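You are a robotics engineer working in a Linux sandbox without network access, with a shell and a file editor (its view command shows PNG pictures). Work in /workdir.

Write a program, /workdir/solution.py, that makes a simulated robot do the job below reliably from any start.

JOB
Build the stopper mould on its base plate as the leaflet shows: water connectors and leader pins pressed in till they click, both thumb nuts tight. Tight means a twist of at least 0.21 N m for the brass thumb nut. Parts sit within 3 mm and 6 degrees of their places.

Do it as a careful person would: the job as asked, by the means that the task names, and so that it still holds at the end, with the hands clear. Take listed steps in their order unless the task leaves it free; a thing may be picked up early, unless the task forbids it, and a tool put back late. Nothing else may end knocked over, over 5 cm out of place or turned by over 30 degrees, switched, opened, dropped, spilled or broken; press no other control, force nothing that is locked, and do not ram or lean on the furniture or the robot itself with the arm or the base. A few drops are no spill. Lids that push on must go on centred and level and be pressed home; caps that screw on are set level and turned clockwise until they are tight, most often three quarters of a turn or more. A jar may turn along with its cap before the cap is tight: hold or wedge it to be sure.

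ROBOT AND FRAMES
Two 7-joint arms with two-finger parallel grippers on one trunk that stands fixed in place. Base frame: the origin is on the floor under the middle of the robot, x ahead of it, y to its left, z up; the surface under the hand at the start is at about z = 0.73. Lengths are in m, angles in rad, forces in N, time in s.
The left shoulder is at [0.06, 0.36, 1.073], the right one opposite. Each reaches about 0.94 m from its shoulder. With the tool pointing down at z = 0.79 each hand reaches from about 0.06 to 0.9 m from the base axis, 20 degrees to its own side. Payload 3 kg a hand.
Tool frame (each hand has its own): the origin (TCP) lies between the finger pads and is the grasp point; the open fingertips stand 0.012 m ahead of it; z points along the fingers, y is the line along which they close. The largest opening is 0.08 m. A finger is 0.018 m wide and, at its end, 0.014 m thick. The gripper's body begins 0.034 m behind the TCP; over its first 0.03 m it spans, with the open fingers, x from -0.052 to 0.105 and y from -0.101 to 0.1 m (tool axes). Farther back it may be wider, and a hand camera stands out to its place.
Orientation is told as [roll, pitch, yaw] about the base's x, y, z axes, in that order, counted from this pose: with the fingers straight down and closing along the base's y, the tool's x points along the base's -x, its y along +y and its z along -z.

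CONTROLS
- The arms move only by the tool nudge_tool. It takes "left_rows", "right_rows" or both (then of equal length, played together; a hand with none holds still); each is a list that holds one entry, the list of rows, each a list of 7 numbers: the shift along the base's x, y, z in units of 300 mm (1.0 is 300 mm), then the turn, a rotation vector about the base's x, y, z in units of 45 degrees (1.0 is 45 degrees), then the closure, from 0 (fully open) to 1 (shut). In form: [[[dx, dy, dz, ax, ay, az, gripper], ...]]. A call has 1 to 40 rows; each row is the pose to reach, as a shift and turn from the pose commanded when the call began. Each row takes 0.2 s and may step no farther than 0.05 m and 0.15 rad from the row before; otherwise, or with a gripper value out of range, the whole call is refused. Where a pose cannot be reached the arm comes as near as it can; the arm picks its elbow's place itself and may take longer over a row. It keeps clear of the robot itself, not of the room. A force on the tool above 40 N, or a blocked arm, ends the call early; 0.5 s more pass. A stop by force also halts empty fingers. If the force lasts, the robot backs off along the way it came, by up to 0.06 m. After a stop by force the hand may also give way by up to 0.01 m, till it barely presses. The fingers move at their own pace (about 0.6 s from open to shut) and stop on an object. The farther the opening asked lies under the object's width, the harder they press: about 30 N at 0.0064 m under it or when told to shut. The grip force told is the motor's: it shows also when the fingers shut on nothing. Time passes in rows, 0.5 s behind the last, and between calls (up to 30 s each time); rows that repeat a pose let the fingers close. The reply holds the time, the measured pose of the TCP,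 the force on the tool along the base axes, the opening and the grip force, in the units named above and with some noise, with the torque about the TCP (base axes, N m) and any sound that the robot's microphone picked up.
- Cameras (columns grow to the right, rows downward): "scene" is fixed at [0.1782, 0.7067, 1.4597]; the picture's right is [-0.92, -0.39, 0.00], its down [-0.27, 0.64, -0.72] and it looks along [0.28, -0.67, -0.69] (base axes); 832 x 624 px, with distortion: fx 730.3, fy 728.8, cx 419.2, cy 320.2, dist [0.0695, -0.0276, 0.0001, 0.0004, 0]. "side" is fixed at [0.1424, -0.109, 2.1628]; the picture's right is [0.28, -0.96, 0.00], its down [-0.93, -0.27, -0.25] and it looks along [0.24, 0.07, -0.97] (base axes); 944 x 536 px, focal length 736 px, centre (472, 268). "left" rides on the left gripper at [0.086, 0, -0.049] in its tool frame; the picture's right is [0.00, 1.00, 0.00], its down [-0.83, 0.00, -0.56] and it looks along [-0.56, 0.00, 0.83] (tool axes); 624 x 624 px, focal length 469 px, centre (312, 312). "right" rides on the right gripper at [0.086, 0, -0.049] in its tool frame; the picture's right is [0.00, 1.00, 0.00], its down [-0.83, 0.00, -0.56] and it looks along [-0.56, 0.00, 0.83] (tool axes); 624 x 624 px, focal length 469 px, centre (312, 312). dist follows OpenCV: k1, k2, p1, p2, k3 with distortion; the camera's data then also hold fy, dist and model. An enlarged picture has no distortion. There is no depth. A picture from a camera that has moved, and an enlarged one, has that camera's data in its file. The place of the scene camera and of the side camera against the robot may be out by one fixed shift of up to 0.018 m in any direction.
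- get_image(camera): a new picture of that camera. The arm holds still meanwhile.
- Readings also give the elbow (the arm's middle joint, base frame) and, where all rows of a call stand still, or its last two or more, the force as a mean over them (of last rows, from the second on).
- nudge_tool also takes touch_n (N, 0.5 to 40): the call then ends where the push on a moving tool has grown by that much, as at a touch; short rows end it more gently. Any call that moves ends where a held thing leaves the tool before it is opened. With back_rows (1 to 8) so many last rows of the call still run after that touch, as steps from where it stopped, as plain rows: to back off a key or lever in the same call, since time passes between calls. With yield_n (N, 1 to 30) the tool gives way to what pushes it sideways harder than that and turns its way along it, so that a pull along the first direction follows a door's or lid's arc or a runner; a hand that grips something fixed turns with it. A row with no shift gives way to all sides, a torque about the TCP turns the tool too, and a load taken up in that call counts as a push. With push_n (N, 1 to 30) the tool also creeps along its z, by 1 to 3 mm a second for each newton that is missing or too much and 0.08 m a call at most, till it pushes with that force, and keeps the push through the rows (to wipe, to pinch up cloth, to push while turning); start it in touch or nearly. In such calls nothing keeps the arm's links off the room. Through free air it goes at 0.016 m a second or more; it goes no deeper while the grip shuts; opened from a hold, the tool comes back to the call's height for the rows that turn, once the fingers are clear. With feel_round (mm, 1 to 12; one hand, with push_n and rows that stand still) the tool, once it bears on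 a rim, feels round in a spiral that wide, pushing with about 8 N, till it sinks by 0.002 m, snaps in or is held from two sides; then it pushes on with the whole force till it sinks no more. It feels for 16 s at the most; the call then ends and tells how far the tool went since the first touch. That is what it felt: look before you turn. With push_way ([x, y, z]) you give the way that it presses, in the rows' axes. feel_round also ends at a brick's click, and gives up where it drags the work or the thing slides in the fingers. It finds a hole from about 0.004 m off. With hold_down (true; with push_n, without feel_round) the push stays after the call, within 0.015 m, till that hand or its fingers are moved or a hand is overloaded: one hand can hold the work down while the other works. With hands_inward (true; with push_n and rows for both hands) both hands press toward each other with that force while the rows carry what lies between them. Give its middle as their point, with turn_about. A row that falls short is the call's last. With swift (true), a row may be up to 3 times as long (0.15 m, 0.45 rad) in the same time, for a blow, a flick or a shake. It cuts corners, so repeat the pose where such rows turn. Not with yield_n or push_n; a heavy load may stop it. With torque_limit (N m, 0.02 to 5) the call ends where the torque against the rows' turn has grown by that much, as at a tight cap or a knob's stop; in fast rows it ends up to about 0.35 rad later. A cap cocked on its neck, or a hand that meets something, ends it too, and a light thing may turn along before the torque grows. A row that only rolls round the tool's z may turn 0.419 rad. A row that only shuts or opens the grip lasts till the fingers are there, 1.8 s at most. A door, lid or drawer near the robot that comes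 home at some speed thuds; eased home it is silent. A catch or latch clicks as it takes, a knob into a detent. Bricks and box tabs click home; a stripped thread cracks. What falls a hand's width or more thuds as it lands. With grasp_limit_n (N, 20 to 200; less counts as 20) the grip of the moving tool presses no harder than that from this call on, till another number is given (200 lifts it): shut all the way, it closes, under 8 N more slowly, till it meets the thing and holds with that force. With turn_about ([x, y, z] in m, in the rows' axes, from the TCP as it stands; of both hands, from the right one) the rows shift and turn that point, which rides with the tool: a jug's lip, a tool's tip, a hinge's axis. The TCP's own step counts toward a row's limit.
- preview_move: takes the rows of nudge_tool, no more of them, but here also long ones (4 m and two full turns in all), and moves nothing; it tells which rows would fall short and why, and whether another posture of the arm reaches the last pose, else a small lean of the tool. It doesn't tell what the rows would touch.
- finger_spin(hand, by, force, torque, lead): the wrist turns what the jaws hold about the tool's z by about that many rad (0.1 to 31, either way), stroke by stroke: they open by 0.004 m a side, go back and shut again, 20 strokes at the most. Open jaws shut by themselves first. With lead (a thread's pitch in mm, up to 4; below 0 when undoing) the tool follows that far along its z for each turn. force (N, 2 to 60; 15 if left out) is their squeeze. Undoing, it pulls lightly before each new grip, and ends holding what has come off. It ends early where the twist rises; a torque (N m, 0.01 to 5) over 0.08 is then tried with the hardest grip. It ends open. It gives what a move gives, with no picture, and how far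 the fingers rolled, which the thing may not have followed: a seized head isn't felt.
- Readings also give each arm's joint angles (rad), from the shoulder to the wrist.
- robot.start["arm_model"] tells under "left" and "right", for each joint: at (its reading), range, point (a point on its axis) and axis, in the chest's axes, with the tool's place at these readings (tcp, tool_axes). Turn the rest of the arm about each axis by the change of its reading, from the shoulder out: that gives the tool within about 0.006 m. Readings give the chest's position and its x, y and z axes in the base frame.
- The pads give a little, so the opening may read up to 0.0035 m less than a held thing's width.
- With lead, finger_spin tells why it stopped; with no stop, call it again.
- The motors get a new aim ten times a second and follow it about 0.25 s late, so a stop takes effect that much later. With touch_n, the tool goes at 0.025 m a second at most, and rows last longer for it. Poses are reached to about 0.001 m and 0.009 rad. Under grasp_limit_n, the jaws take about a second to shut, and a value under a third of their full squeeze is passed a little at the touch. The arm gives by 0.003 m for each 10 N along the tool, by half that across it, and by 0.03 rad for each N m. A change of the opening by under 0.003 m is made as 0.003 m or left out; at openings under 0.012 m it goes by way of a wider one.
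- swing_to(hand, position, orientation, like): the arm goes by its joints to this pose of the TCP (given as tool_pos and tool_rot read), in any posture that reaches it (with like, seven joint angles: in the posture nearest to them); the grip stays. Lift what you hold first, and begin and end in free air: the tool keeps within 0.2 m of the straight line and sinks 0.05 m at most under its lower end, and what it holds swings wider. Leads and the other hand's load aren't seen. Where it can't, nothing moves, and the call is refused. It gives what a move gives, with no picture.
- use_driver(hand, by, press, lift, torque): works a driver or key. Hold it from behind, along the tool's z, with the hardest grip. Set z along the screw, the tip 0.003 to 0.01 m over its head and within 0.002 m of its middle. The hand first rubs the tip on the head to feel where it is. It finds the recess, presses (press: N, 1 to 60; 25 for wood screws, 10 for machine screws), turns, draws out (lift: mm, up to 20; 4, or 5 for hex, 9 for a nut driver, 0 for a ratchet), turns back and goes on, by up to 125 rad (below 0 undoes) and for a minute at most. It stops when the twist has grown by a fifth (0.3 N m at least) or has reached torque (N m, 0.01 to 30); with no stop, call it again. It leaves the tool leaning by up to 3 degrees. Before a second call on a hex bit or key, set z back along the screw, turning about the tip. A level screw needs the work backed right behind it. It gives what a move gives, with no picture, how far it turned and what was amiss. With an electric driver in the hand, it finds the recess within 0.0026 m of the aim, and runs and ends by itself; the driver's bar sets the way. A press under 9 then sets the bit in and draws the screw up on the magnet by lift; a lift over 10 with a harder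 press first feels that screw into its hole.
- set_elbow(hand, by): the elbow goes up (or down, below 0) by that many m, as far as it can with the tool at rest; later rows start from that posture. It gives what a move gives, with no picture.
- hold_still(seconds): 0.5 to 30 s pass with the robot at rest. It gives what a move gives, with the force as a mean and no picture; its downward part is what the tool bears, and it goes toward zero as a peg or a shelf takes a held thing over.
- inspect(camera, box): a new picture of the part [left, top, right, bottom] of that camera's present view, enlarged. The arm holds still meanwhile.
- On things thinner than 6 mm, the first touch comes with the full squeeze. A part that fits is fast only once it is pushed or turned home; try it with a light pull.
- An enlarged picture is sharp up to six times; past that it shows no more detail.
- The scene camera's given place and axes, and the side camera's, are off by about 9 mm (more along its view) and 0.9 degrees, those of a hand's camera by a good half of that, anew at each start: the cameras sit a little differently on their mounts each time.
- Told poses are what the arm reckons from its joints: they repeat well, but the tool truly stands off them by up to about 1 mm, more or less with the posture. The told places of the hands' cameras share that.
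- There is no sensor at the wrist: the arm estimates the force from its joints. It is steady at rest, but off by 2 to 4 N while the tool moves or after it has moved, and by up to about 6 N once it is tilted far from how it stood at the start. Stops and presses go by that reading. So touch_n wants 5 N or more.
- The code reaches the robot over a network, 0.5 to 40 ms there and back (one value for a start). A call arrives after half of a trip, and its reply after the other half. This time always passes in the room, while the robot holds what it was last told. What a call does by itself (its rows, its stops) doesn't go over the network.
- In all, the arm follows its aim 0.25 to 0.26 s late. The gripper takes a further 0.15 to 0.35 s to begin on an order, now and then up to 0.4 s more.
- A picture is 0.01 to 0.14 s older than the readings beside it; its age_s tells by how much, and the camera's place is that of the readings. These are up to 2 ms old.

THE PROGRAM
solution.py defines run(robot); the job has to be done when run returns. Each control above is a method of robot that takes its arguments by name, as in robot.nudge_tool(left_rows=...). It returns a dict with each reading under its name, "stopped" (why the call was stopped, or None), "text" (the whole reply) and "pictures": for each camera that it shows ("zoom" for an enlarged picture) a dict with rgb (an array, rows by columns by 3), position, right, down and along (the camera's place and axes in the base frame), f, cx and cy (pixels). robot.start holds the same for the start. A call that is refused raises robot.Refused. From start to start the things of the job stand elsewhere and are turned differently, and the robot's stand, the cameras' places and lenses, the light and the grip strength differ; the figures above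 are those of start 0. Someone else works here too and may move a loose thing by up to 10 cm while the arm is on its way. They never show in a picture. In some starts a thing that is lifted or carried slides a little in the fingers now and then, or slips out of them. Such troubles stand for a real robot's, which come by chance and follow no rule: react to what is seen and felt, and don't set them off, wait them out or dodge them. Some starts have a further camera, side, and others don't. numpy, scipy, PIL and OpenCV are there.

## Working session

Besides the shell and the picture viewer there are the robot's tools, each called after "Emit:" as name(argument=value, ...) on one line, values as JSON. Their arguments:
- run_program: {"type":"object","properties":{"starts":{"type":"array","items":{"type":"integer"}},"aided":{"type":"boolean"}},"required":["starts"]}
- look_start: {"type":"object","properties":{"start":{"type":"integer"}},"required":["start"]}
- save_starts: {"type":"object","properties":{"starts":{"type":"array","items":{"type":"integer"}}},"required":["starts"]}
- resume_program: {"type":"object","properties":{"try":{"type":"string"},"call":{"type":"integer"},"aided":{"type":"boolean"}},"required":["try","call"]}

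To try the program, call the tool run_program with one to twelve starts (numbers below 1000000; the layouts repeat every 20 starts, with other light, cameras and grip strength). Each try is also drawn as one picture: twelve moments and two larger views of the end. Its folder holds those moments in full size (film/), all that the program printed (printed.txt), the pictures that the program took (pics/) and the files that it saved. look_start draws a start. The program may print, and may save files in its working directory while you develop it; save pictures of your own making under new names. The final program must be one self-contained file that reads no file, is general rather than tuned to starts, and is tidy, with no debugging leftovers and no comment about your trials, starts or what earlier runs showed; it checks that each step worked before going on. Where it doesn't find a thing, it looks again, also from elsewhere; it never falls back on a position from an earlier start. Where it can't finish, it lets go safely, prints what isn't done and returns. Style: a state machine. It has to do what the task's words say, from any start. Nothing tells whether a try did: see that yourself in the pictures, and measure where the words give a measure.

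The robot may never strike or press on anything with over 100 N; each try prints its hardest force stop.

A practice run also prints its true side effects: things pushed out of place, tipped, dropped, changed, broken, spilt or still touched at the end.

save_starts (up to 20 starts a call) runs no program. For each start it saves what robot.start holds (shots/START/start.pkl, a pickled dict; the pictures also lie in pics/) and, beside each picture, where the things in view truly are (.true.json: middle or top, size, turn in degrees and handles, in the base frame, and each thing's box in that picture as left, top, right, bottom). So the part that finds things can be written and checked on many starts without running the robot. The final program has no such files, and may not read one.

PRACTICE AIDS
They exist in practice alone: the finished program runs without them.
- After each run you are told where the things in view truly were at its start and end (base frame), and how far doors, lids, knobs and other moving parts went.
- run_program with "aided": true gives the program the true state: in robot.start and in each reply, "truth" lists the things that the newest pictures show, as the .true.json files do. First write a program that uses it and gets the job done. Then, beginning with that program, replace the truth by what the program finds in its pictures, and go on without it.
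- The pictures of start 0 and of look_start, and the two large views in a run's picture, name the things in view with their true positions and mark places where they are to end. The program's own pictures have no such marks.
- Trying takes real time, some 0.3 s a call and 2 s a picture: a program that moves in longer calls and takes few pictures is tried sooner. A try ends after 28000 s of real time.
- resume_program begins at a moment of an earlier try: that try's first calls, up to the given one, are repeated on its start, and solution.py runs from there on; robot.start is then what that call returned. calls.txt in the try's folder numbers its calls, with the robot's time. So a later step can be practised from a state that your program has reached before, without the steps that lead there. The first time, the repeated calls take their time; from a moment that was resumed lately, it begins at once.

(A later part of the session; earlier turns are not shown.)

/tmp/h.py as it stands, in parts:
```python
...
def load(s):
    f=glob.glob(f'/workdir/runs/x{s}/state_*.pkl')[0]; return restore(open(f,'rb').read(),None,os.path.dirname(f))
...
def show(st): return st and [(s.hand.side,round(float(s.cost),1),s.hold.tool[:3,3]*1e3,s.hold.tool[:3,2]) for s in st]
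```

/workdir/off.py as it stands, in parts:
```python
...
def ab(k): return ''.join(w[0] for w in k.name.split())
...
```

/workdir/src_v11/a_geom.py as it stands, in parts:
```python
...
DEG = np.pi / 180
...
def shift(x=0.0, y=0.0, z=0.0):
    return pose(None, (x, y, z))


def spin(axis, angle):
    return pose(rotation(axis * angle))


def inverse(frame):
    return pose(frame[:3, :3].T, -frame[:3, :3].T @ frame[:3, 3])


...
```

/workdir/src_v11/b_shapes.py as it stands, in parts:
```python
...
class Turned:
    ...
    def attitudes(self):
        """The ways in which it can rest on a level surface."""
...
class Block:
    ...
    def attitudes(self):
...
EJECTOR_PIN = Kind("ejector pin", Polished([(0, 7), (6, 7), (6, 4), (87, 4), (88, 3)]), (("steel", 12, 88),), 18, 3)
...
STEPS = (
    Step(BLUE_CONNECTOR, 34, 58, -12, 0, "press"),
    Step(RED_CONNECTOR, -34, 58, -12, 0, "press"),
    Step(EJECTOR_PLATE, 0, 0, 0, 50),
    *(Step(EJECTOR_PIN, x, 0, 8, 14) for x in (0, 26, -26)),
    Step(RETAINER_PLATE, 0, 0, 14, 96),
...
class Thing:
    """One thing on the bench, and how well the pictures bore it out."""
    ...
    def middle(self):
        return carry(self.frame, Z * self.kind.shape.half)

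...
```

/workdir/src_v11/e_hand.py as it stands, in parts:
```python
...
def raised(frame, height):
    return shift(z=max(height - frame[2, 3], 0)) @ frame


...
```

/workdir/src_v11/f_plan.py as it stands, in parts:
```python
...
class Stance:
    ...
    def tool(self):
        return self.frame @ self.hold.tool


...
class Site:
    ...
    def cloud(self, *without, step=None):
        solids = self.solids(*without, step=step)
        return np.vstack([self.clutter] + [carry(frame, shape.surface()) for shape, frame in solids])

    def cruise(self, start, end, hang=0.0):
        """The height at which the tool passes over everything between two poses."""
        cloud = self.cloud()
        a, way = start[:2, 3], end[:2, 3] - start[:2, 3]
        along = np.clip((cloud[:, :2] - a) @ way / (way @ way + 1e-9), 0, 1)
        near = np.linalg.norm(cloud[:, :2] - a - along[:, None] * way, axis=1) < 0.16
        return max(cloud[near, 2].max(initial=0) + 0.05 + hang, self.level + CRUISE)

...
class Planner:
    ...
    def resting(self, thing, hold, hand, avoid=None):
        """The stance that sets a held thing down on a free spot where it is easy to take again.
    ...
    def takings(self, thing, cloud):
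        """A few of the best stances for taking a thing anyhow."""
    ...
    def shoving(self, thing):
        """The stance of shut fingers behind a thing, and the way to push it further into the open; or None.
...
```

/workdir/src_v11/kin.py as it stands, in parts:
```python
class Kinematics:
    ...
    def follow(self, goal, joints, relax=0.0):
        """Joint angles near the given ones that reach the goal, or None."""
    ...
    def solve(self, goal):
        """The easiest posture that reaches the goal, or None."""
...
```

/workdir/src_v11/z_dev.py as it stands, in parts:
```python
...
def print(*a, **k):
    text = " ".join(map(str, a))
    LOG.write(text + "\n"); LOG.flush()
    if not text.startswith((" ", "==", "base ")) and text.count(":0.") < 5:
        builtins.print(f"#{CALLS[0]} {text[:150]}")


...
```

View /workdir/v/m1.png

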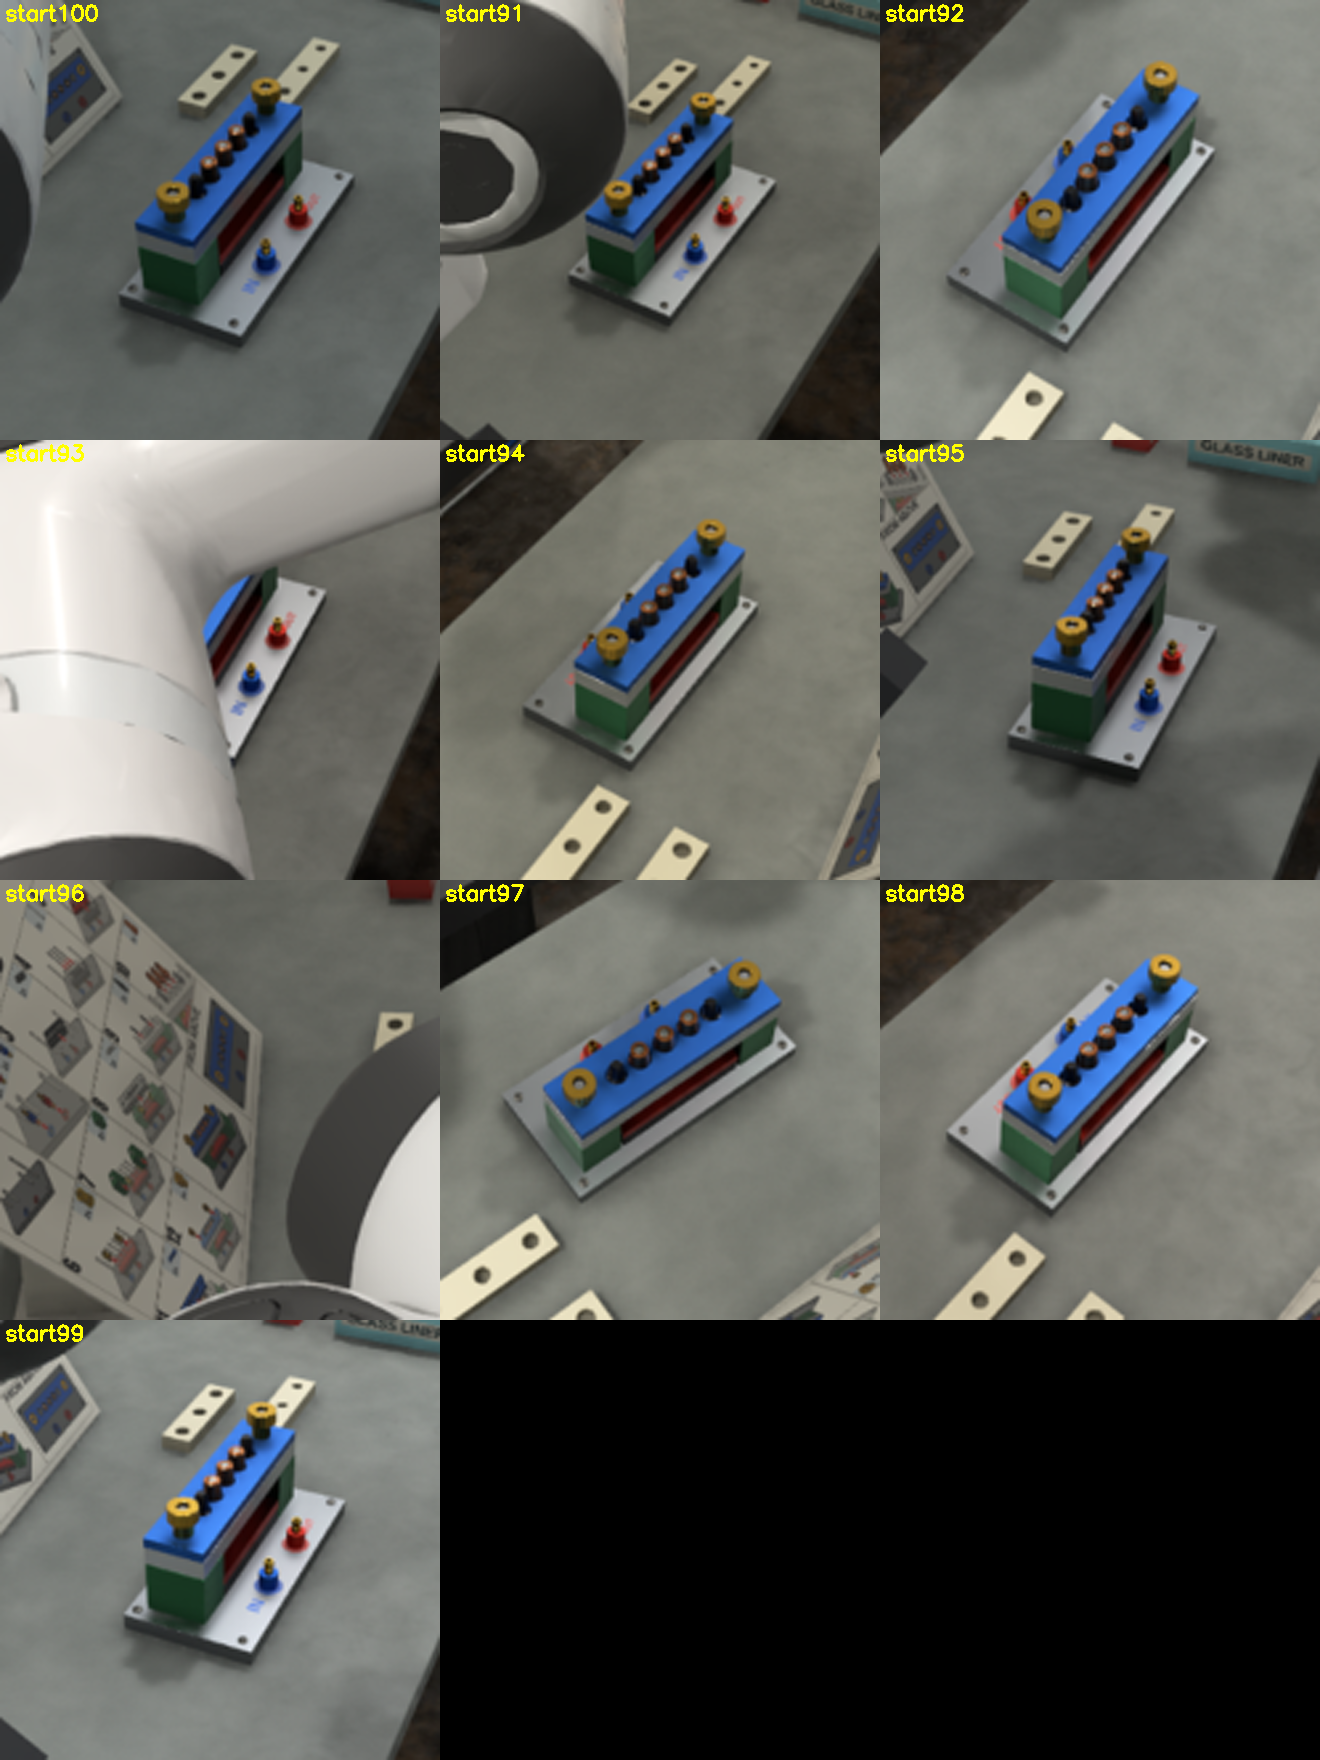

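View /workdir/runs/041_start86/film.png

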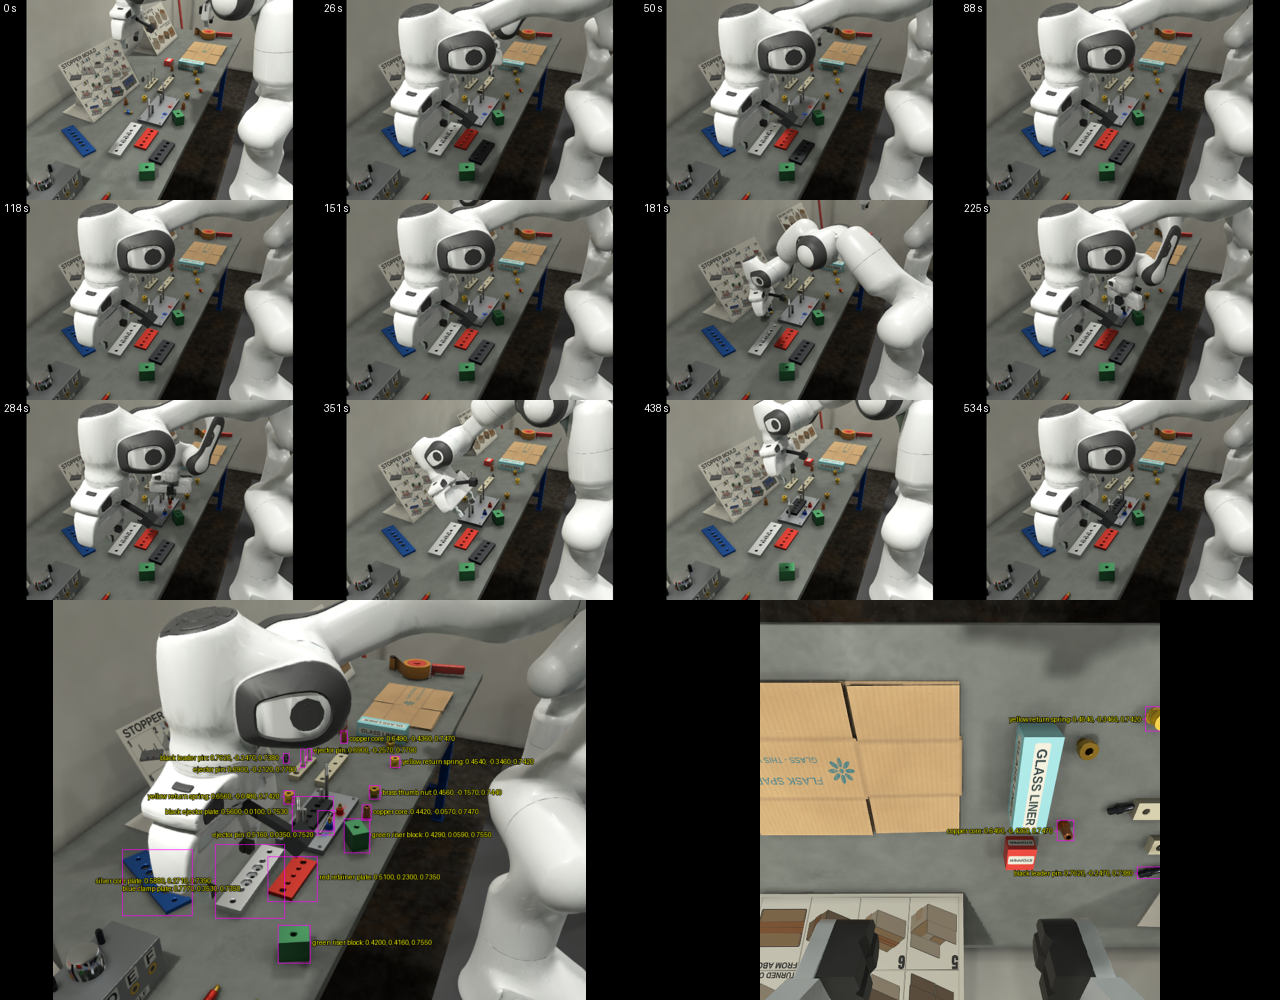

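```bash
cd /workdir && python3 - <<'EOF'
import cv2,glob,numpy as np
rows=[]
for d in ('041_start93','041_start96','039_start81'):
    fs=sorted(glob.glob(f'runs/{d}/pics/*.png'))[-3:]
    ims=[cv2.resize(cv2.imread(f),(420,420)) for f in fs]
    for im,f in zip(ims,fs): cv2.putText(im,d[4:]+' '+f.split('/')[-1],(5,20),0,0.6,(0,255,255),2)
    rows.append(np.hstack(ims))
cv2.imwrite('v/m2.png',np.vstack(rows))
EOF
sed -n 1,66p src/g_build.py; grep -n "def stances" -A36 src/f_plan.py; sed -n 124,145p src/e_hand.py; grep -n "def follow" -B22 -A22 src/kin.py; grep -n "def cruise" -A14 src/f_plan.py; grep -n "def recover" -A50 src/g_build.py
```

```text
# ---------------------------------------------------------------- the job

LOOKOUTS = ((0.36, 0.08), (0.36, -0.15), (0.36, 0.3), (0.55, 0.08), (0.55, -0.15), (0.25, 0.08))
CALIBRATION_VIEWS = (((-0.03, 0.06), 0, (25, 15)), ((0.03, -0.06), 0, (-10, 5, 20)), ((0, 0.02), 70, (10, 0)),
                     ((0, -0.03), -90, (-5, 5)), ((0, 0.03), -90, (30, 20)), ((0.02, 0), -165, (15, 5)))
SURVEY_STATIONS = ((0.06, 0.12, 10), (0.06, 0.38, 10), (-0.14, 0.38, 20), (-0.14, 0.12, 20))
CLOSE_VIEWS = (((50, 25, 0), (15, 0)), ((-50, -25, 110, -110), (15, 0)), ((0, 20, -20), (-10, 40)))
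LOOK_GAP = 0.07
HOVER_GAP = 0.014
ASIDE_AIMS = np.array([(0, 0), (1.3, 0), (-1.3, 0), (0, 1.3), (0, -1.3), (2.6, 0), (-2.6, 0)])
FREE_RUN_ENDS = {"lay": 0.0, "press": 7.5 * MM, "screw": 11.5 * MM}
PRESS_STEP = 2.5 * MM
PRESS_FORCE = 30
SEATED = 2.8 * MM
NUT_GRIP = 6.5 * MM
PITCH = 1.5 * MM
TWIST, LEAST_TWIST = 0.3, 0.24
RUNNING_SQUEEZE, TIGHTENING_SQUEEZE = 15, 45
ATTEMPTS = 10
WEARY = 5


class Builder:
    """The state machine. Each state is a method that returns the next one."""

    def __init__(self, robot):
        self.robot = robot
        self.hands = [Hand(robot, side) for side in ("left", "right")]
        self.site = self.planner = None
        self.thing = self.taking = self.placing = None
        self.carrier = self.held = self.rest = None
        self.moving_aside = self.over_place = self.fast = False
        self.last_seen = self.left_to_go = None
        self.attempts = self.choices = self.misses = self.surveys = 0
        self.further_looks, self.candidates = [self.survey], []

    def run(self, state):
        while state is not None:
            try:
                checkpoint(self, state)  # DEV
                state = state()
            except (Trouble, self.robot.Refused) as trouble:
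                print(f"{state.__name__}: {trouble}")
                state = self.recover

    @property
    def step(self):
        return self.site.undone[0]

    # ------------------------------------------------------------ getting about

    def other(self, hand):
        return self.hands[hand is self.hands[0]]

    def park(self, hand):
        if gap(hand.aim, hand.home)[0] > 0.01:
            if self.site is not None:
                self.rise(hand, self.site.cruise(hand.aim, hand.home))
            hand.swing(hand.home)

    def rise(self, hand, height):
        if hand.aim[2, 3] < height - 0.01:
            hand.move(raised(hand.aim, height))

375:    def stances(self, kind, hold, frame, cloud, rises=(0.0,), alike=True, arm_room=0.015):
376-        """For each hand the best stance at a part, if need be some way above its pose."""
377-        cloud = np.vstack([cloud, self.body])
378-        cloud = cloud[np.linalg.norm(cloud[:, :2] - frame[:2, 3], axis=1) < 0.24]
379-        best = {}
380-        for twin in twins(kind, frame) if alike else [frame]:
381-            rise = next((rise for rise in rises if self.is_clear(shift(z=rise) @ twin @ hold.tool, hold.opening, cloud)), None)
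382-            if rise is None:
383-                continue
384-            tool = shift(z=rise) @ twin @ hold.tool
385-            body, fingers = room(tool, hold.opening, cloud)
386-            cost = rise / (10 * MM) + 2 * max(1 - body / (15 * MM), 0) + 3 * max(1 - fingers / (5 * MM), 0)
387-            for hand in self.hands:
388-                if hand in best and best[hand].cost <= cost:
389-                    continue
390-                posture = hand.arm.solve(tool)
391-                if posture is None or hand.arm.room(posture, cloud) < arm_room:
392-                    continue
393-                high = hand.arm.follow(raised(tool, self.site.level + CRUISE + 0.04), posture)
394-                if high is None:
395-                    continue
396-                total = cost + 2 * hand.arm.strain(posture) + 3 * hand.arm.crowds(high) + self.site.penalty(hand, tool)
397-                if hand not in best or total < best[hand].cost:
398-                    best[hand] = Stance(hand, hold, shift(z=rise) @ twin, posture, total)
399-        return best
400-
401-    def placings(self, step, hold, cloud):
402-        """The stances that bring a part to its place, or so far onto its guides that it slides down them."""
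403-        rises = np.arange(0, step.mouth - step.z - 6 if step.finish == "lay" else 0, 2) * MM
404-        return self.stances(step.kind, hold, self.site.base @ step.place, cloud, rises if len(rises) else (0.0,))
405-
406-    def direct(self, thing, step, cloud):
407-        """The stances for taking an upright part and placing it with the same hand."""
408-        best, lowest = None, np.inf
409-        for hold in holds(thing):
410-            if hold.cost + 1.5 > lowest:
411-                break
    def swing(self, goal, posture=None, retry=True):
        """Goes to a pose by the joints, through free air; where that is refused, straight: at first for half of the way."""
        posture = self.arm.solve(goal) if posture is None else self.arm.follow(goal, posture)
        if posture is None:
            raise Trouble(f"the {self.side} arm has no posture for a pose")
        orientation = Rotation.from_matrix((goal @ DOWNWARD)[:3, :3]).as_euler("xyz")
        try:
            reply = self.robot.swing_to(hand=self.side, position=goal[:3, 3].tolist(),
                                        orientation=orientation.tolist(), like=posture.tolist())
        except self.robot.Refused:
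            halfway = self.arm.forward((self.joints + posture) / 2)[0]
            print(f"    swing refused {self.side} {retry} to {goal[:3, 3]} {posture} from {self.joints}")  # DEV
            self.move(pose(halfway[:3, :3], (self.aim[:3, 3] + goal[:3, 3]) / 2) if retry else goal)
            if retry:
                self.swing(goal, posture, retry=False)
            return
        if not self.arrive(reply, goal):
            self.aim = self.tool
            raise Trouble(f"the {self.side} arm's swing was cut short ({reply['stopped']})")

    def picture(self, target=None, radius=None):
        """A picture as it comes, enlarged around a target if one is given."""
5-    EASY = np.array([0.3, 0.2, 0.0, 2.0, 0.0, 1.2, -0.8])
6-    STIFFNESS = np.array([0.25, 0.1, 1.0, 0.1, 0.3, 0.15, 0.05])
7-    MARGIN = 0.08
8-
9-    def __init__(self, model, chest):
10-        self.zero = np.array(model["at"])
11-        self.low, self.high = np.array(model["range"]).T
12-        self.points = np.array(model["point"]) + chest
13-        self.axes = unit(np.array(model["axis"]))
14-        turn = Rotation.from_matrix(np.array(model["tool_axes"]).T).as_matrix()
15-        self.tool = pose(turn, np.array(model["tcp"]) + chest)
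16-
17-    def forward(self, joints):
18-        """The tool's pose, and each joint's point and axis."""
19-        turn, place = np.eye(3), np.zeros(3)
20-        points, axes = np.zeros((7, 3)), np.zeros((7, 3))
21-        for i, angle in enumerate(joints - self.zero):
22-            points[i], axes[i] = turn @ self.points[i] + place, turn @ self.axes[i]
23-            turn = turn @ rotation(self.axes[i] * angle)
24-            place = points[i] - turn @ self.points[i]
25-        return pose(turn, place) @ self.tool, points, axes
26-
27:    def follow(self, goal, joints, relax=0.0):
28-        """Joint angles near the given ones that reach the goal, or None."""
29-        low, high = self.low + self.MARGIN, self.high - self.MARGIN
30-        joints = np.clip(joints, low, high)
31-        for step in range(40):
32-            tool, points, axes = self.forward(joints)
33-            error = np.r_[goal[:3, 3] - tool[:3, 3],
34-                          0.3 * cv2.Rodrigues(goal[:3, :3] @ tool[:3, :3].T)[0][:, 0]]
35-            pull = relax * self.STIFFNESS * (self.EASY - joints) * (step < 20)
36-            if np.linalg.norm(error) < 3e-4 and not pull.any():
37-                return joints
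38-            jacobian = np.vstack([np.cross(axes, tool[:3, 3] - points).T, 0.3 * axes.T])
39-            free = np.ones(7)
40-            for _ in range(2):
41-                active = jacobian * free
42-                change = pull * free + active.T @ np.linalg.solve(
43-                    active @ active.T + 2e-4 * np.eye(6), error - active @ pull)
44-                free = free * ((joints + change > low) & (joints + change < high))
45-                if free.all():
46-                    break
47-            joints = np.clip(joints + change * min(1, 0.5 / (np.abs(change).max() + 1e-9)), low, high)
48-        return None
49-
304:    def cruise(self, start, end, hang=0.0):
305-        """The height at which the tool passes over everything between two poses."""
306-        cloud = self.cloud()
307-        a, way = start[:2, 3], end[:2, 3] - start[:2, 3]
308-        along = np.clip((cloud[:, :2] - a) @ way / (way @ way + 1e-9), 0, 1)
309-        near = np.linalg.norm(cloud[:, :2] - a - along[:, None] * way, axis=1) < 0.16
310-        return max(cloud[near, 2].max(initial=0) + 0.05 + hang, self.level + CRUISE)
311-
312-    def gains(self, thing, way, start=0.0):
313-        """How much more in the open a thing would be after each step for which it can be pushed along a way."""
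314-        surface, cloud = carry(thing.frame, thing.kind.shape.surface()), self.cloud(thing)
315-        cloud = cloud[cloud[:, 2] > surface[:, 2].min() + 3 * MM]
316-        wanted = np.interp(cloud[:, 2] - surface[:, 2].min(), (0.02, 0.05), (0.04, 0.12))
317-        clutter, others = cKDTree(self.clutter), [other for other in self.known if other is not thing]
318-        found, limits = [], None
544:    def recover(self):
545-        """Frees the hands after a trouble, and goes on from what they then hold."""
546-        self.attempts += 1
547-        if self.attempts > ATTEMPTS:
548-            return self.finish
549-        if self.site is None:
550-            return self.locate_base
551-        if self.carrier is not None:
552-            self.carrier.grip(0)
553-            if self.carrier.width < 2 * MM:
554-                self.last_seen, self.carrier = self.carrier.tool[:3, 3], None
555-        for hand in self.hands:
556-            if hand is not self.carrier:
557-                hand.withdraw()
558-        if self.carrier is None:
559-            return self.check if self.over_place else self.check_pins
560-        if self.moving_aside or self.attempts % 2 == 0:
561-            return self.set_aside
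562-        return self.carry_over if self.carrier is self.placing.hand else self.hand_over
563-
564-    def finish(self):
565-        """Puts down what is still held, takes the hands away and tells how far the job got."""
566-        if self.carrier is not None:
567-            with contextlib.suppress(Trouble, self.robot.Refused):
568-                self.set_aside()
569-        for hand in sorted(self.hands, key=lambda each: each.tool[2, 3]):
570-            with contextlib.suppress(Trouble, self.robot.Refused):
571-                if hand is self.carrier:
572-                    hand.withdraw()
573-                self.park(hand)
574-        undone = self.site.undone if self.site else STEPS
575-        print("Not done: " + ", ".join(step.kind.name for step in undone) if undone else "The mould is built.")
576-        return None
577-
578-
579-def run(robot):
580-    builder = Builder(robot)
581-    builder.run(builder.locate_base)
```

View /workdir/v/m2.png

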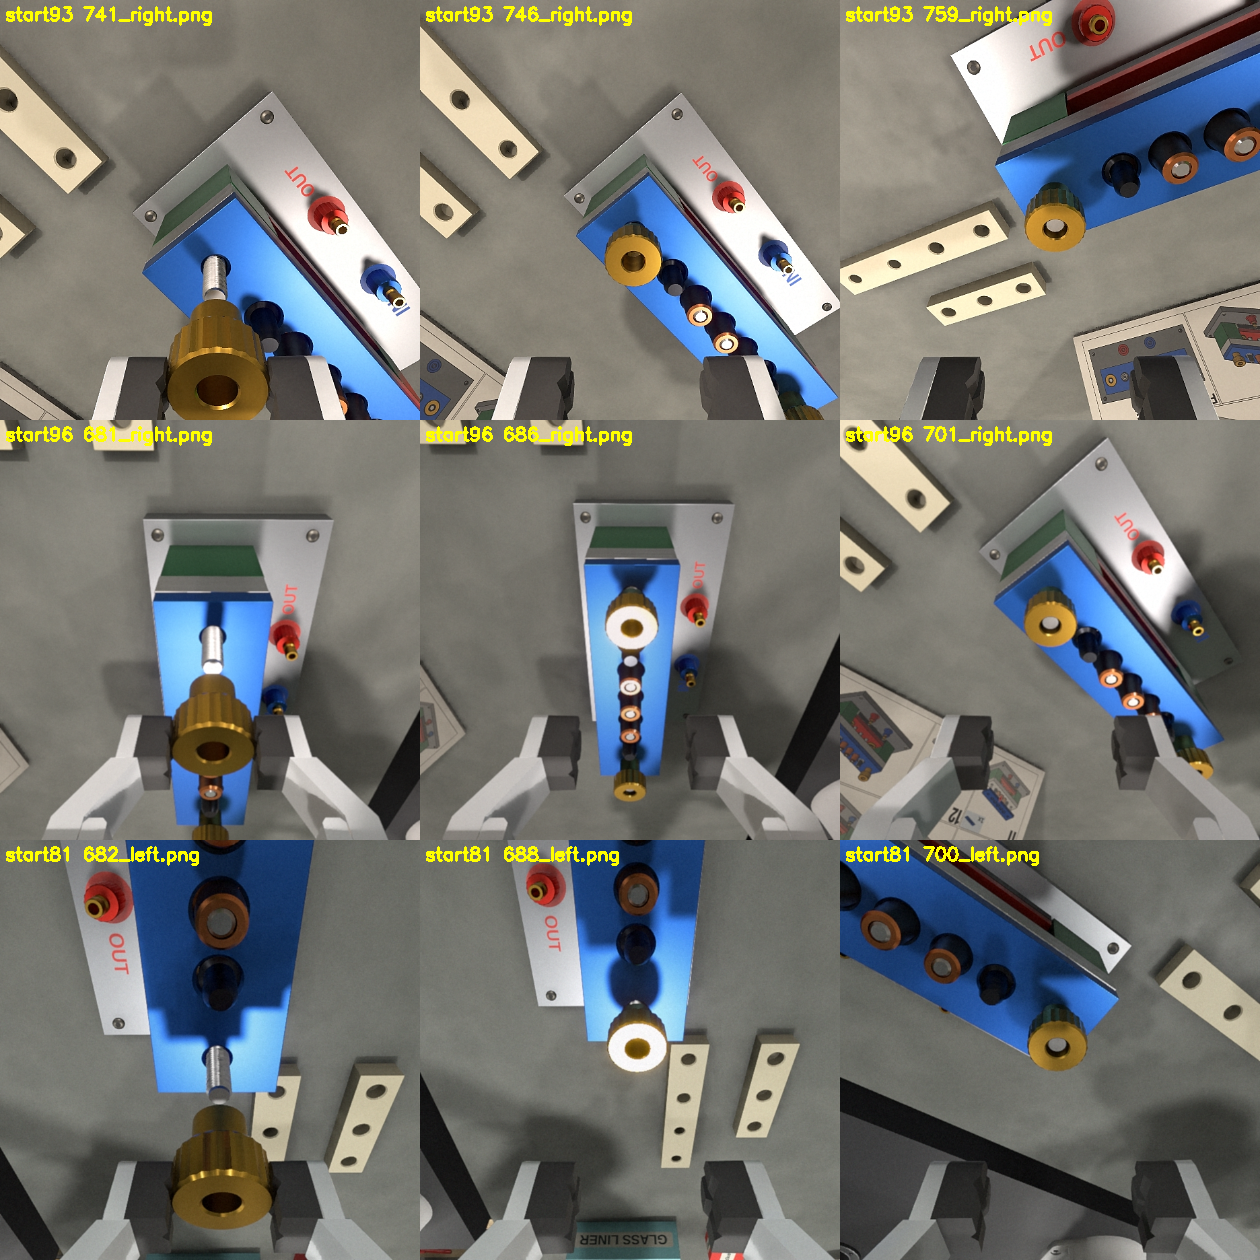

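```bash
cd /workdir; grep -l "no posture" runs/*/printed.txt | xargs grep -c "no posture"; cat rebuild.py; grep -n "def hang" -B1 -A8 src/g_build.py; grep -n "def penalty" -A8 src/f_plan.py; grep -n "self.travel" src/g_build.py; grep -n "def take" -A48 src/g_build.py | sed -n 1,70p
```

```text
9
# rebuilds a dev state from the pictures of a final-build run
import sys,os,types
os.environ['OMP_NUM_THREADS']='1'; os.environ['OPENBLAS_NUM_THREADS']='1'
exec(open('/workdir/off.py').read())
cv2.setNumThreads(1); dev_view=lambda *a,**k:None
np.set_printoptions(precision=1,suppress=True,linewidth=190)
s=int(sys.argv[1]); run=f'039_start{s}'
spy=Spy(types.SimpleNamespace(start=pickle.load(open(f'/workdir/shots/{s}/start.pkl','rb')),Refused=RuntimeError))
b=Builder(spy); H={h.side:h for h in b.hands}
def V(c,side=None):
    n=picno(run,c); side=side or ('left' if glob.glob(f'/workdir/runs/{run}/pics/{n:03d}_left.png') else 'right')
    v=getview(run,n,b,0.08,side); v.side=side; return v
for side,c in (('left',3),('right',18)):
    H[side].white=np.ones(3); p=V(c).rgb[:450].reshape(-1,3)+1.0; H[side].white=np.median(p/p.mean(axis=1,keepdims=True),axis=0)
base,mounts=calibrate({'left':[V(c) for c in (5,7,9,11,13,15)],'right':[V(c) for c in (18,20,22,24,26,28)]},find_ports(V(3),0.746))
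for side in H: H[side].mount=mounts[side]
site=b.site=Site(base); b.planner=Planner(site,b.hands); b.surveys=1
first=[V(c) for c in (30,32,34,36,38,40,42,44,47,49,51,53,55,57,59,61)]
site.stations=[Station(H[v.side],v.tool,v) for v in first[1::2]]
site.update(first,False)
for i in range(0,16,2): site.add_clutter(relief(first[i],first[i+1],site.level,site.solids()))
for l in sorted(site.leads,key=lambda l:-l.score):
    if l.score>0.45: site.admit(l)
site.leads=[]
site.area=cv2.convexHull(np.vstack([t.footprint() for t in site.known]))[:,0]
print('missing',[ab(k) for k in site.missing])
n={86:5,90:2}[s]; site.built=list(STEPS[:n]); gone={86:(BLUE_CONNECTOR,RED_CONNECTOR,EJECTOR_PLATE,EJECTOR_PIN),90:(BLUE_CONNECTOR,RED_CONNECTOR,EJECTOR_PLATE)}[s]
site.things=[t for t in site.things if t.kind not in gone]
if s==86:
    for t in site.things:
        for (x,y),(x2,y2) in (((0.656,-0.048),(0.518,-0.212)),((0.762,-0.247),(0.517,-0.28))):
            if np.hypot(t.middle[0]-x,t.middle[1]-y)<0.01: t.frame=shift(x2-x,y2-y)@t.frame
b.last_seen={86:np.array([0.7,-0.15,0.75]),90:np.array([0.41,0.01,0.75])}[s]; b.attempts=1
print([(ab(t.kind),*(t.middle[:2]*1e3).round().tolist()) for t in site.things])
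os.makedirs(f'/workdir/runs/x{s}',exist_ok=True); os.chdir(f'/workdir/runs/x{s}')
for h in b.hands: h.reply={k:v for k,v in h.reply.items() if k not in ('pictures','truth')}
with open(f"state_{ {86:374,90:209}[s]:04d}_search.pkl",'wb') as f: Saver(f).dump(b)
328-    @property
329:    def hang(self):
330-        """How far the held part may reach below the tool."""
331-        return np.linalg.norm(carry(self.held, self.thing.kind.shape.corners(0)) * [0.3, 0.3, 1], axis=1).max()
332-
333-    def find_held(self, views, others=()):
334-        """Finds how the part sits in the fingers, and returns its pose."""
335-        tool, shape = self.carrier.tool, self.thing.kind.shape
336-        found = find_in_fingers(shape, tool @ self.held, tool, views, others)
337-        if found is None:
295:    def penalty(self, hand, tool):
296-        """What speaks against a hand's pose, after troubles at that spot."""
297-        gaps = [gap(tool, failed) for each, failed in self.setbacks if each is hand]
298-        return sum(1.5 + 3 * (angle < 0.25) for distance, angle in gaps if distance < 0.03)
299-
300-    def cloud(self, *without, step=None):
301-        solids = self.solids(*without, step=step)
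302-        return np.vstack([self.clutter] + [carry(frame, shape.surface()) for shape, frame in solids])
303-
264:        self.travel(hand, above, stance.posture)
295:            self.travel(hand, above, stance.posture)
357:        self.travel(hand, stance.tool, stance.posture, self.hang)
373:        self.travel(giver, meeting @ inverse(self.held), hang=self.hang)
404:        self.travel(hand, hover, stance.posture, self.hang + 0.03)
468:            self.travel(hand, above(0, self.placing.tool), self.placing.posture)
491:        self.travel(hand, above, stance.posture)
288:    def take(self):
289-        """Looks at the part from close by, grips it and lifts it."""
290-        thing, stance = self.thing, self.taking
291-        hand, above = stance.hand, shift(z=LOOK_GAP) @ stance.tool
292-        off_edge = self.planner.off_edge(thing, stance)
293-        inward = self.planner.inward(thing, stance, off_edge)
294-        with self.site.risking(hand, stance.tool):
295-            self.travel(hand, above, stance.posture)
296-            hand.opening = stance.hold.opening + 0.02 * (stance.hold.opening < WIDEST - 0.02)
297-            self.descend(hand, above)
298-        change = self.sight(hand)
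299-        thing.frame, tool = change @ thing.frame, change @ stance.tool
300-        if np.greater(gap(tool, stance.tool), (5 * MM, 8 * DEG)).any():
301-            return self.choose
302-        hand.opening = stance.hold.opening
303-        with self.site.risking(hand, tool):
304-            hand.move(shift(z=LOOK_GAP - 0.01) @ tool)
305-            self.site.doubt(thing)
306-            hand.move(tool, stride=5 * MM, touch_n=8)
307-            hand.grip(0)
308-            if hand.width < 2 * MM and thing.score < SURE:
309-                self.site.phantoms.append(thing)
310-            self.check_grip(hand, stance.hold)
311-            self.held, self.rest = inverse(hand.tool) @ change @ stance.frame, change @ stance.frame
312-            if off_edge.any():
313-                hand.move(shift(z=off_edge[2]) @ tool)
314-                hand.move(shift(*off_edge) @ tool, stride=0.02)
315-            hand.move(shift(z=0.03) @ hand.aim, stride=5 * MM, touch_n=20)
316-        self.carrier = hand
317-        for tool in inward:
318-            hand.move(change @ tool, stride=0.02)
319-        self.check_grip(hand, stance.hold)
320-        return self.set_aside if self.moving_aside else self.carry_over if thing.stands else self.hand_over
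321-
322-    def check_grip(self, hand, hold):
323-        """A part taken askew, to be moved aside, may straighten between the pads."""
324-        least = 4 * MM if self.moving_aside and self.thing.lies else hold.width - 4.5 * MM
325-        if not least < hand.width < hold.width + 2 * MM:
326-            raise Trouble(f"the {hand.side} hand does not hold the {self.thing.kind.name} as it should")
327-
328-    @property
329-    def hang(self):
330-        """How far the held part may reach below the tool."""
331-        return np.linalg.norm(carry(self.held, self.thing.kind.shape.corners(0)) * [0.3, 0.3, 1], axis=1).max()
332-
333-    def find_held(self, views, others=()):
334-        """Finds how the part sits in the fingers, and returns its pose."""
335-        tool, shape = self.carrier.tool, self.thing.kind.shape
336-        found = find_in_fingers(shape, tool @ self.held, tool, views, others)
```

```bash
cd /workdir && cat > /tmp/t86c.py <<'EOF'
exec(open('/tmp/h.py').read())
b=load(86); site=b.site; site.built=list(STEPS[:3])
for t in site.things:
    for (x2,y2),(x,y) in (((0.656,-0.048),(0.518,-0.212)),((0.762,-0.247),(0.517,-0.28))):
        if np.hypot(t.middle[0]-x,t.middle[1]-y)<0.01: t.frame=shift(x2-x,y2-y)@t.frame
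shape=EJECTOR_PIN.shape
for yaw in [float(a) for a in sys.argv[1:]]:
    t0=time.time()
    th=Thing(EJECTOR_PIN,spin(Z,yaw*DEG)@shape.attitudes()['lying'],1.0); th=Thing(EJECTOR_PIN,shift(*(np.array([0.516,0.035,0.752])-th.middle))@th.frame,1.0)
    site.things.append(th)
    print('yaw',yaw,th.frame[:3,2],flush=True)
    for taking in b.planner.takings(th,site.cloud(th)):
        pl=b.planner.resting(th,taking.hold,taking.hand)
        if pl is None: print(' none'); continue
        b.held=inverse(taking.hold.tool); b.thing=th
        h=site.cruise(taking.tool,pl.tool,b.hang); arm=pl.hand.arm
        ok=[arm.follow(raised(pl.tool,z),pl.posture) is not None for z in np.linspace(h,site.level+0.24,6)]
        print(' ',pl.hand.side,pl.tool[:3,3]*1e3,pl.tool[:3,2],'cruise',round(h,3),'hang',round(b.hang,3),ok,'solve',arm.solve(raised(pl.tool,h)) is not None,round(time.time()-t0),flush=True)
    site.things.remove(th)
EOF
(timeout 100 python3 /tmp/t86c.py 90 -90 > /tmp/a.txt 2>&1 &) ; timeout 100 python3 /tmp/t86c.py 82 -98 > /tmp/b.txt 2>&1; sleep 1; cat /tmp/a.txt /tmp/b.txt; ls runs/041_start86/pics | tail -4
```

```text
yaw 90.0 [ 0.  1. -0.]
yaw -90.0 [ 0. -1. -0.]
yaw 82.0 [ 0.1  1.  -0. ]
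yaw -98.0 [-0.1 -1.  -0. ]
317_zoom.json
317_zoom.png
322_right.json
322_right.png
```

```bash
cd /workdir && python3 - <<'EOF'
import cv2,glob,numpy as np
fs=sorted(glob.glob('runs/041_start86/pics/*.png'))[-6:]
ims=[cv2.resize(cv2.imread(f),(400,400)) for f in fs]
for im,f in zip(ims,fs): cv2.putText(im,f.split('/')[-1],(5,20),0,0.6,(0,255,255),2)
cv2.imwrite('v/m2.png',np.vstack([np.hstack(ims[:3]),np.hstack(ims[3:])]))
EOF
cat $(ls runs/041_start86/pics/*.json | tail -1)
```

```text
{"position": [0.4866, -0.0033, 0.8966], "right": [-0.7403, -0.6723, 0.002], "down": [-0.5539, 0.6116, 0.5649], "along": [-0.381, 0.417, -0.8252], "f": 469.1, "cx": 312.0, "cy": 312.0, "age_s": 0.034}
```

View /workdir/v/m2.png

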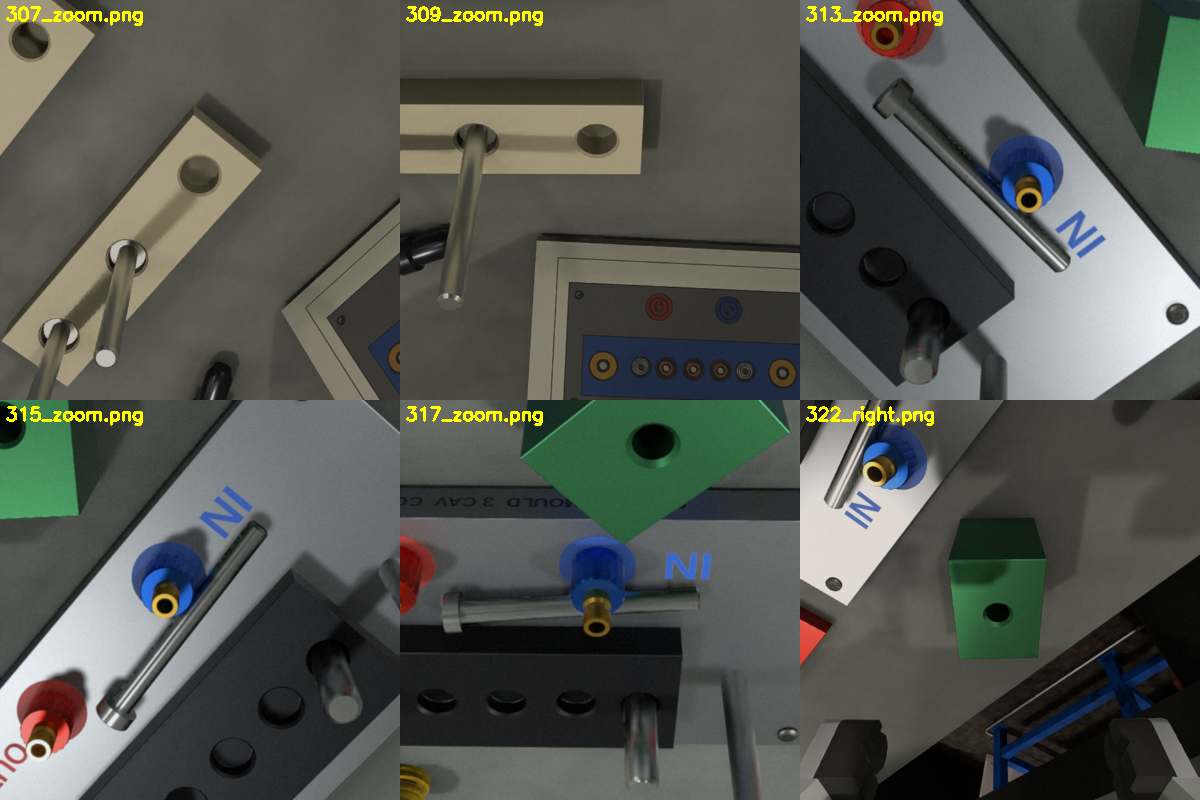

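```bash
cd /workdir && cat > /tmp/t86c.py <<'EOF'
exec(open('/tmp/h.py').read())
b=load(86); site=b.site; site.built=list(STEPS[:3])
for t in site.things:
    for (x2,y2),(x,y) in (((0.656,-0.048),(0.518,-0.212)),((0.762,-0.247),(0.517,-0.28))):
        if np.hypot(t.middle[0]-x,t.middle[1]-y)<0.01: t.frame=shift(x2-x,y2-y)@t.frame
shape=EJECTOR_PIN.shape; t0=time.time()
th=Thing(EJECTOR_PIN,spin(Z,87*DEG)@shape.attitudes()['lying'],1.0); th=Thing(EJECTOR_PIN,shift(*(np.array([0.516,0.035,0.752])-th.middle))@th.frame,1.0)
site.things.append(th)
if sys.argv[1]=='a':
    riser=min((t for t in site.things if t is not th),key=lambda t:np.hypot(t.middle[0]-0.43,t.middle[1]-0.059)); print(ab(riser.kind))
    for taking in b.planner.takings(riser,site.cloud(riser)):
        pl=b.planner.resting(riser,taking.hold,taking.hand,th)
        if pl is None: print(' none'); continue
        b.held=inverse(taking.hold.tool); b.thing=riser
        h=site.cruise(taking.tool,pl.tool,b.hang); arm=pl.hand.arm
        ok=[arm.follow(raised(pl.tool,z),pl.posture) is not None for z in np.linspace(h,site.level+0.24,6)]
        print(' ',pl.hand.side,pl.tool[:3,3]*1e3,pl.tool[:3,2],'cruise',round(h,3),'hang',round(b.hang,3),ok,'solve',arm.solve(raised(pl.tool,h)) is not None,round(time.time()-t0),flush=True)
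else:
    for i in range(3):
        r=b.planner.shoving(th); print(r and (show([r[0]]),r[1]*1e3), time.time()-t0,flush=True)
        if not r: break
        site.things.remove(th); th=Thing(EJECTOR_PIN,shift(*r[1])@th.frame,1.0); site.things.append(th)
        tk=b.planner.takings(th,site.cloud(th)); print('takings',show(tk),flush=True)
        if tk: break
EOF
(timeout 80 python3 /tmp/t86c.py a > /tmp/a.txt 2>&1 &) ; timeout 80 python3 /tmp/t86c.py b > /tmp/b.txt 2>&1; sleep 12; cat /tmp/a.txt /tmp/b.txt; grep -n "def risking" -B1 -A10 src/f_plan.py
```

```text
rb
  right [699.  120.4 778.5] [ 0.  0. -1.] cruise 0.996 hang 0.05 [False, False, False, False, False, True] solve False 7
  left [699.  120.4 778.5] [ 0.  0. -1.] cruise 0.996 hang 0.05 [True, True, True, True, True, True] solve True 14
  right [699.  120.4 778.5] [ 0.  0. -1.] cruise 0.996 hang 0.05 [False, False, False, False, False, True] solve False 21
([('right', 2.8, array([-13.2,  13. , 103.4]), array([ 1. , -0.2,  0.2]))], array([  4.3, -12.3,   0. ])) 5.310578346252441
takings []
None 24.000747203826904
288-    @contextlib.contextmanager
289:    def risking(self, hand, tool):
290-        """Notes a hand's pose as a setback, unless what is done there goes well."""
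291-        self.setbacks.append((hand, tool))
292-        yield
293-        self.setbacks.pop()
294-
295-    def penalty(self, hand, tool):
296-        """What speaks against a hand's pose, after troubles at that spot."""
297-        gaps = [gap(tool, failed) for each, failed in self.setbacks if each is hand]
298-        return sum(1.5 + 3 * (angle < 0.25) for distance, angle in gaps if distance < 0.03)
299-
```

```bash
cd /workdir && cmp solution.py runs/041_start100/solution.py && echo "same as tested"; python3 -m py_compile solution.py && echo compiles; grep -n "^import\|^from" solution.py; echo "-- leftovers:"; grep -niE "DEV\b|dev_|pickle|open\(|truth|imwrite|trial|earlier run|start [0-9]|TODO" solution.py; echo "-- prints:"; grep -n "print(" solution.py; grep -n "LEAST_TWIST" solution.py; echo "-- slips per try:"; for s in 91 92 93 94 95 96 97 98 99 100; do echo $s $(grep -c "left the tool" runs/041_start$s/printed.txt) "$(tail -1 runs/041_start$s/printed.txt)"; done
```

```text
same as tested
compiles
5:import contextlib
6:import copy
7:import functools
8:import itertools
9:from dataclasses import dataclass, replace
11:import cv2
12:import numpy as np
13:from scipy.optimize import least_squares
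14:from scipy.spatial import cKDTree
15:from scipy.spatial.transform import Rotation
-- leftovers:
-- prints:
511:    def footprint(self, margin=0.0):
932:        found = [(0.0, self.within & ~self.cover(thing.footprint(2 * MM) for thing in known))]
936:            found.append((height, self.cover(thing.footprint(8 * MM) for thing in under)
937:                          & ~self.cover(thing.footprint() for thing in over)))
956:        around = np.insert(trace(Thing(kind, rest).footprint(5 * MM), 2 * MM), 2, 0, axis=1)
2042:                print(f"{state.__name__}: {trouble}")
2086:                    print(trouble)
2194:                    print("check_pins: an ejector pin no longer stands at its place")
2221:            site.area = cv2.convexHull(np.vstack([thing.footprint() for thing in site.known]))[:, 0]
2529:        print(f"check: the {step.kind.name} " + (f"is not home, at {height / MM:.0f} mm" if found.stands else "is upside down"))
2566:        print("Not done: " + ", ".join(step.kind.name for step in undone) if undone else "The mould is built.")
2017:TWIST, LEAST_TWIST = 0.3, 0.24
2462:        stops, twist = 0, max(TWIST - 0.02 * self.attempts, LEAST_TWIST)
-- slips per try:
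91 0 The mould is built.
92 0 The mould is built.
93 2 The mould is built.
94 3 The mould is built.
95 0 The mould is built.
96 0 The mould is built.
97 3 The mould is built.
98 0 The mould is built.
99 4 The mould is built.
100 0 The mould is built.
```

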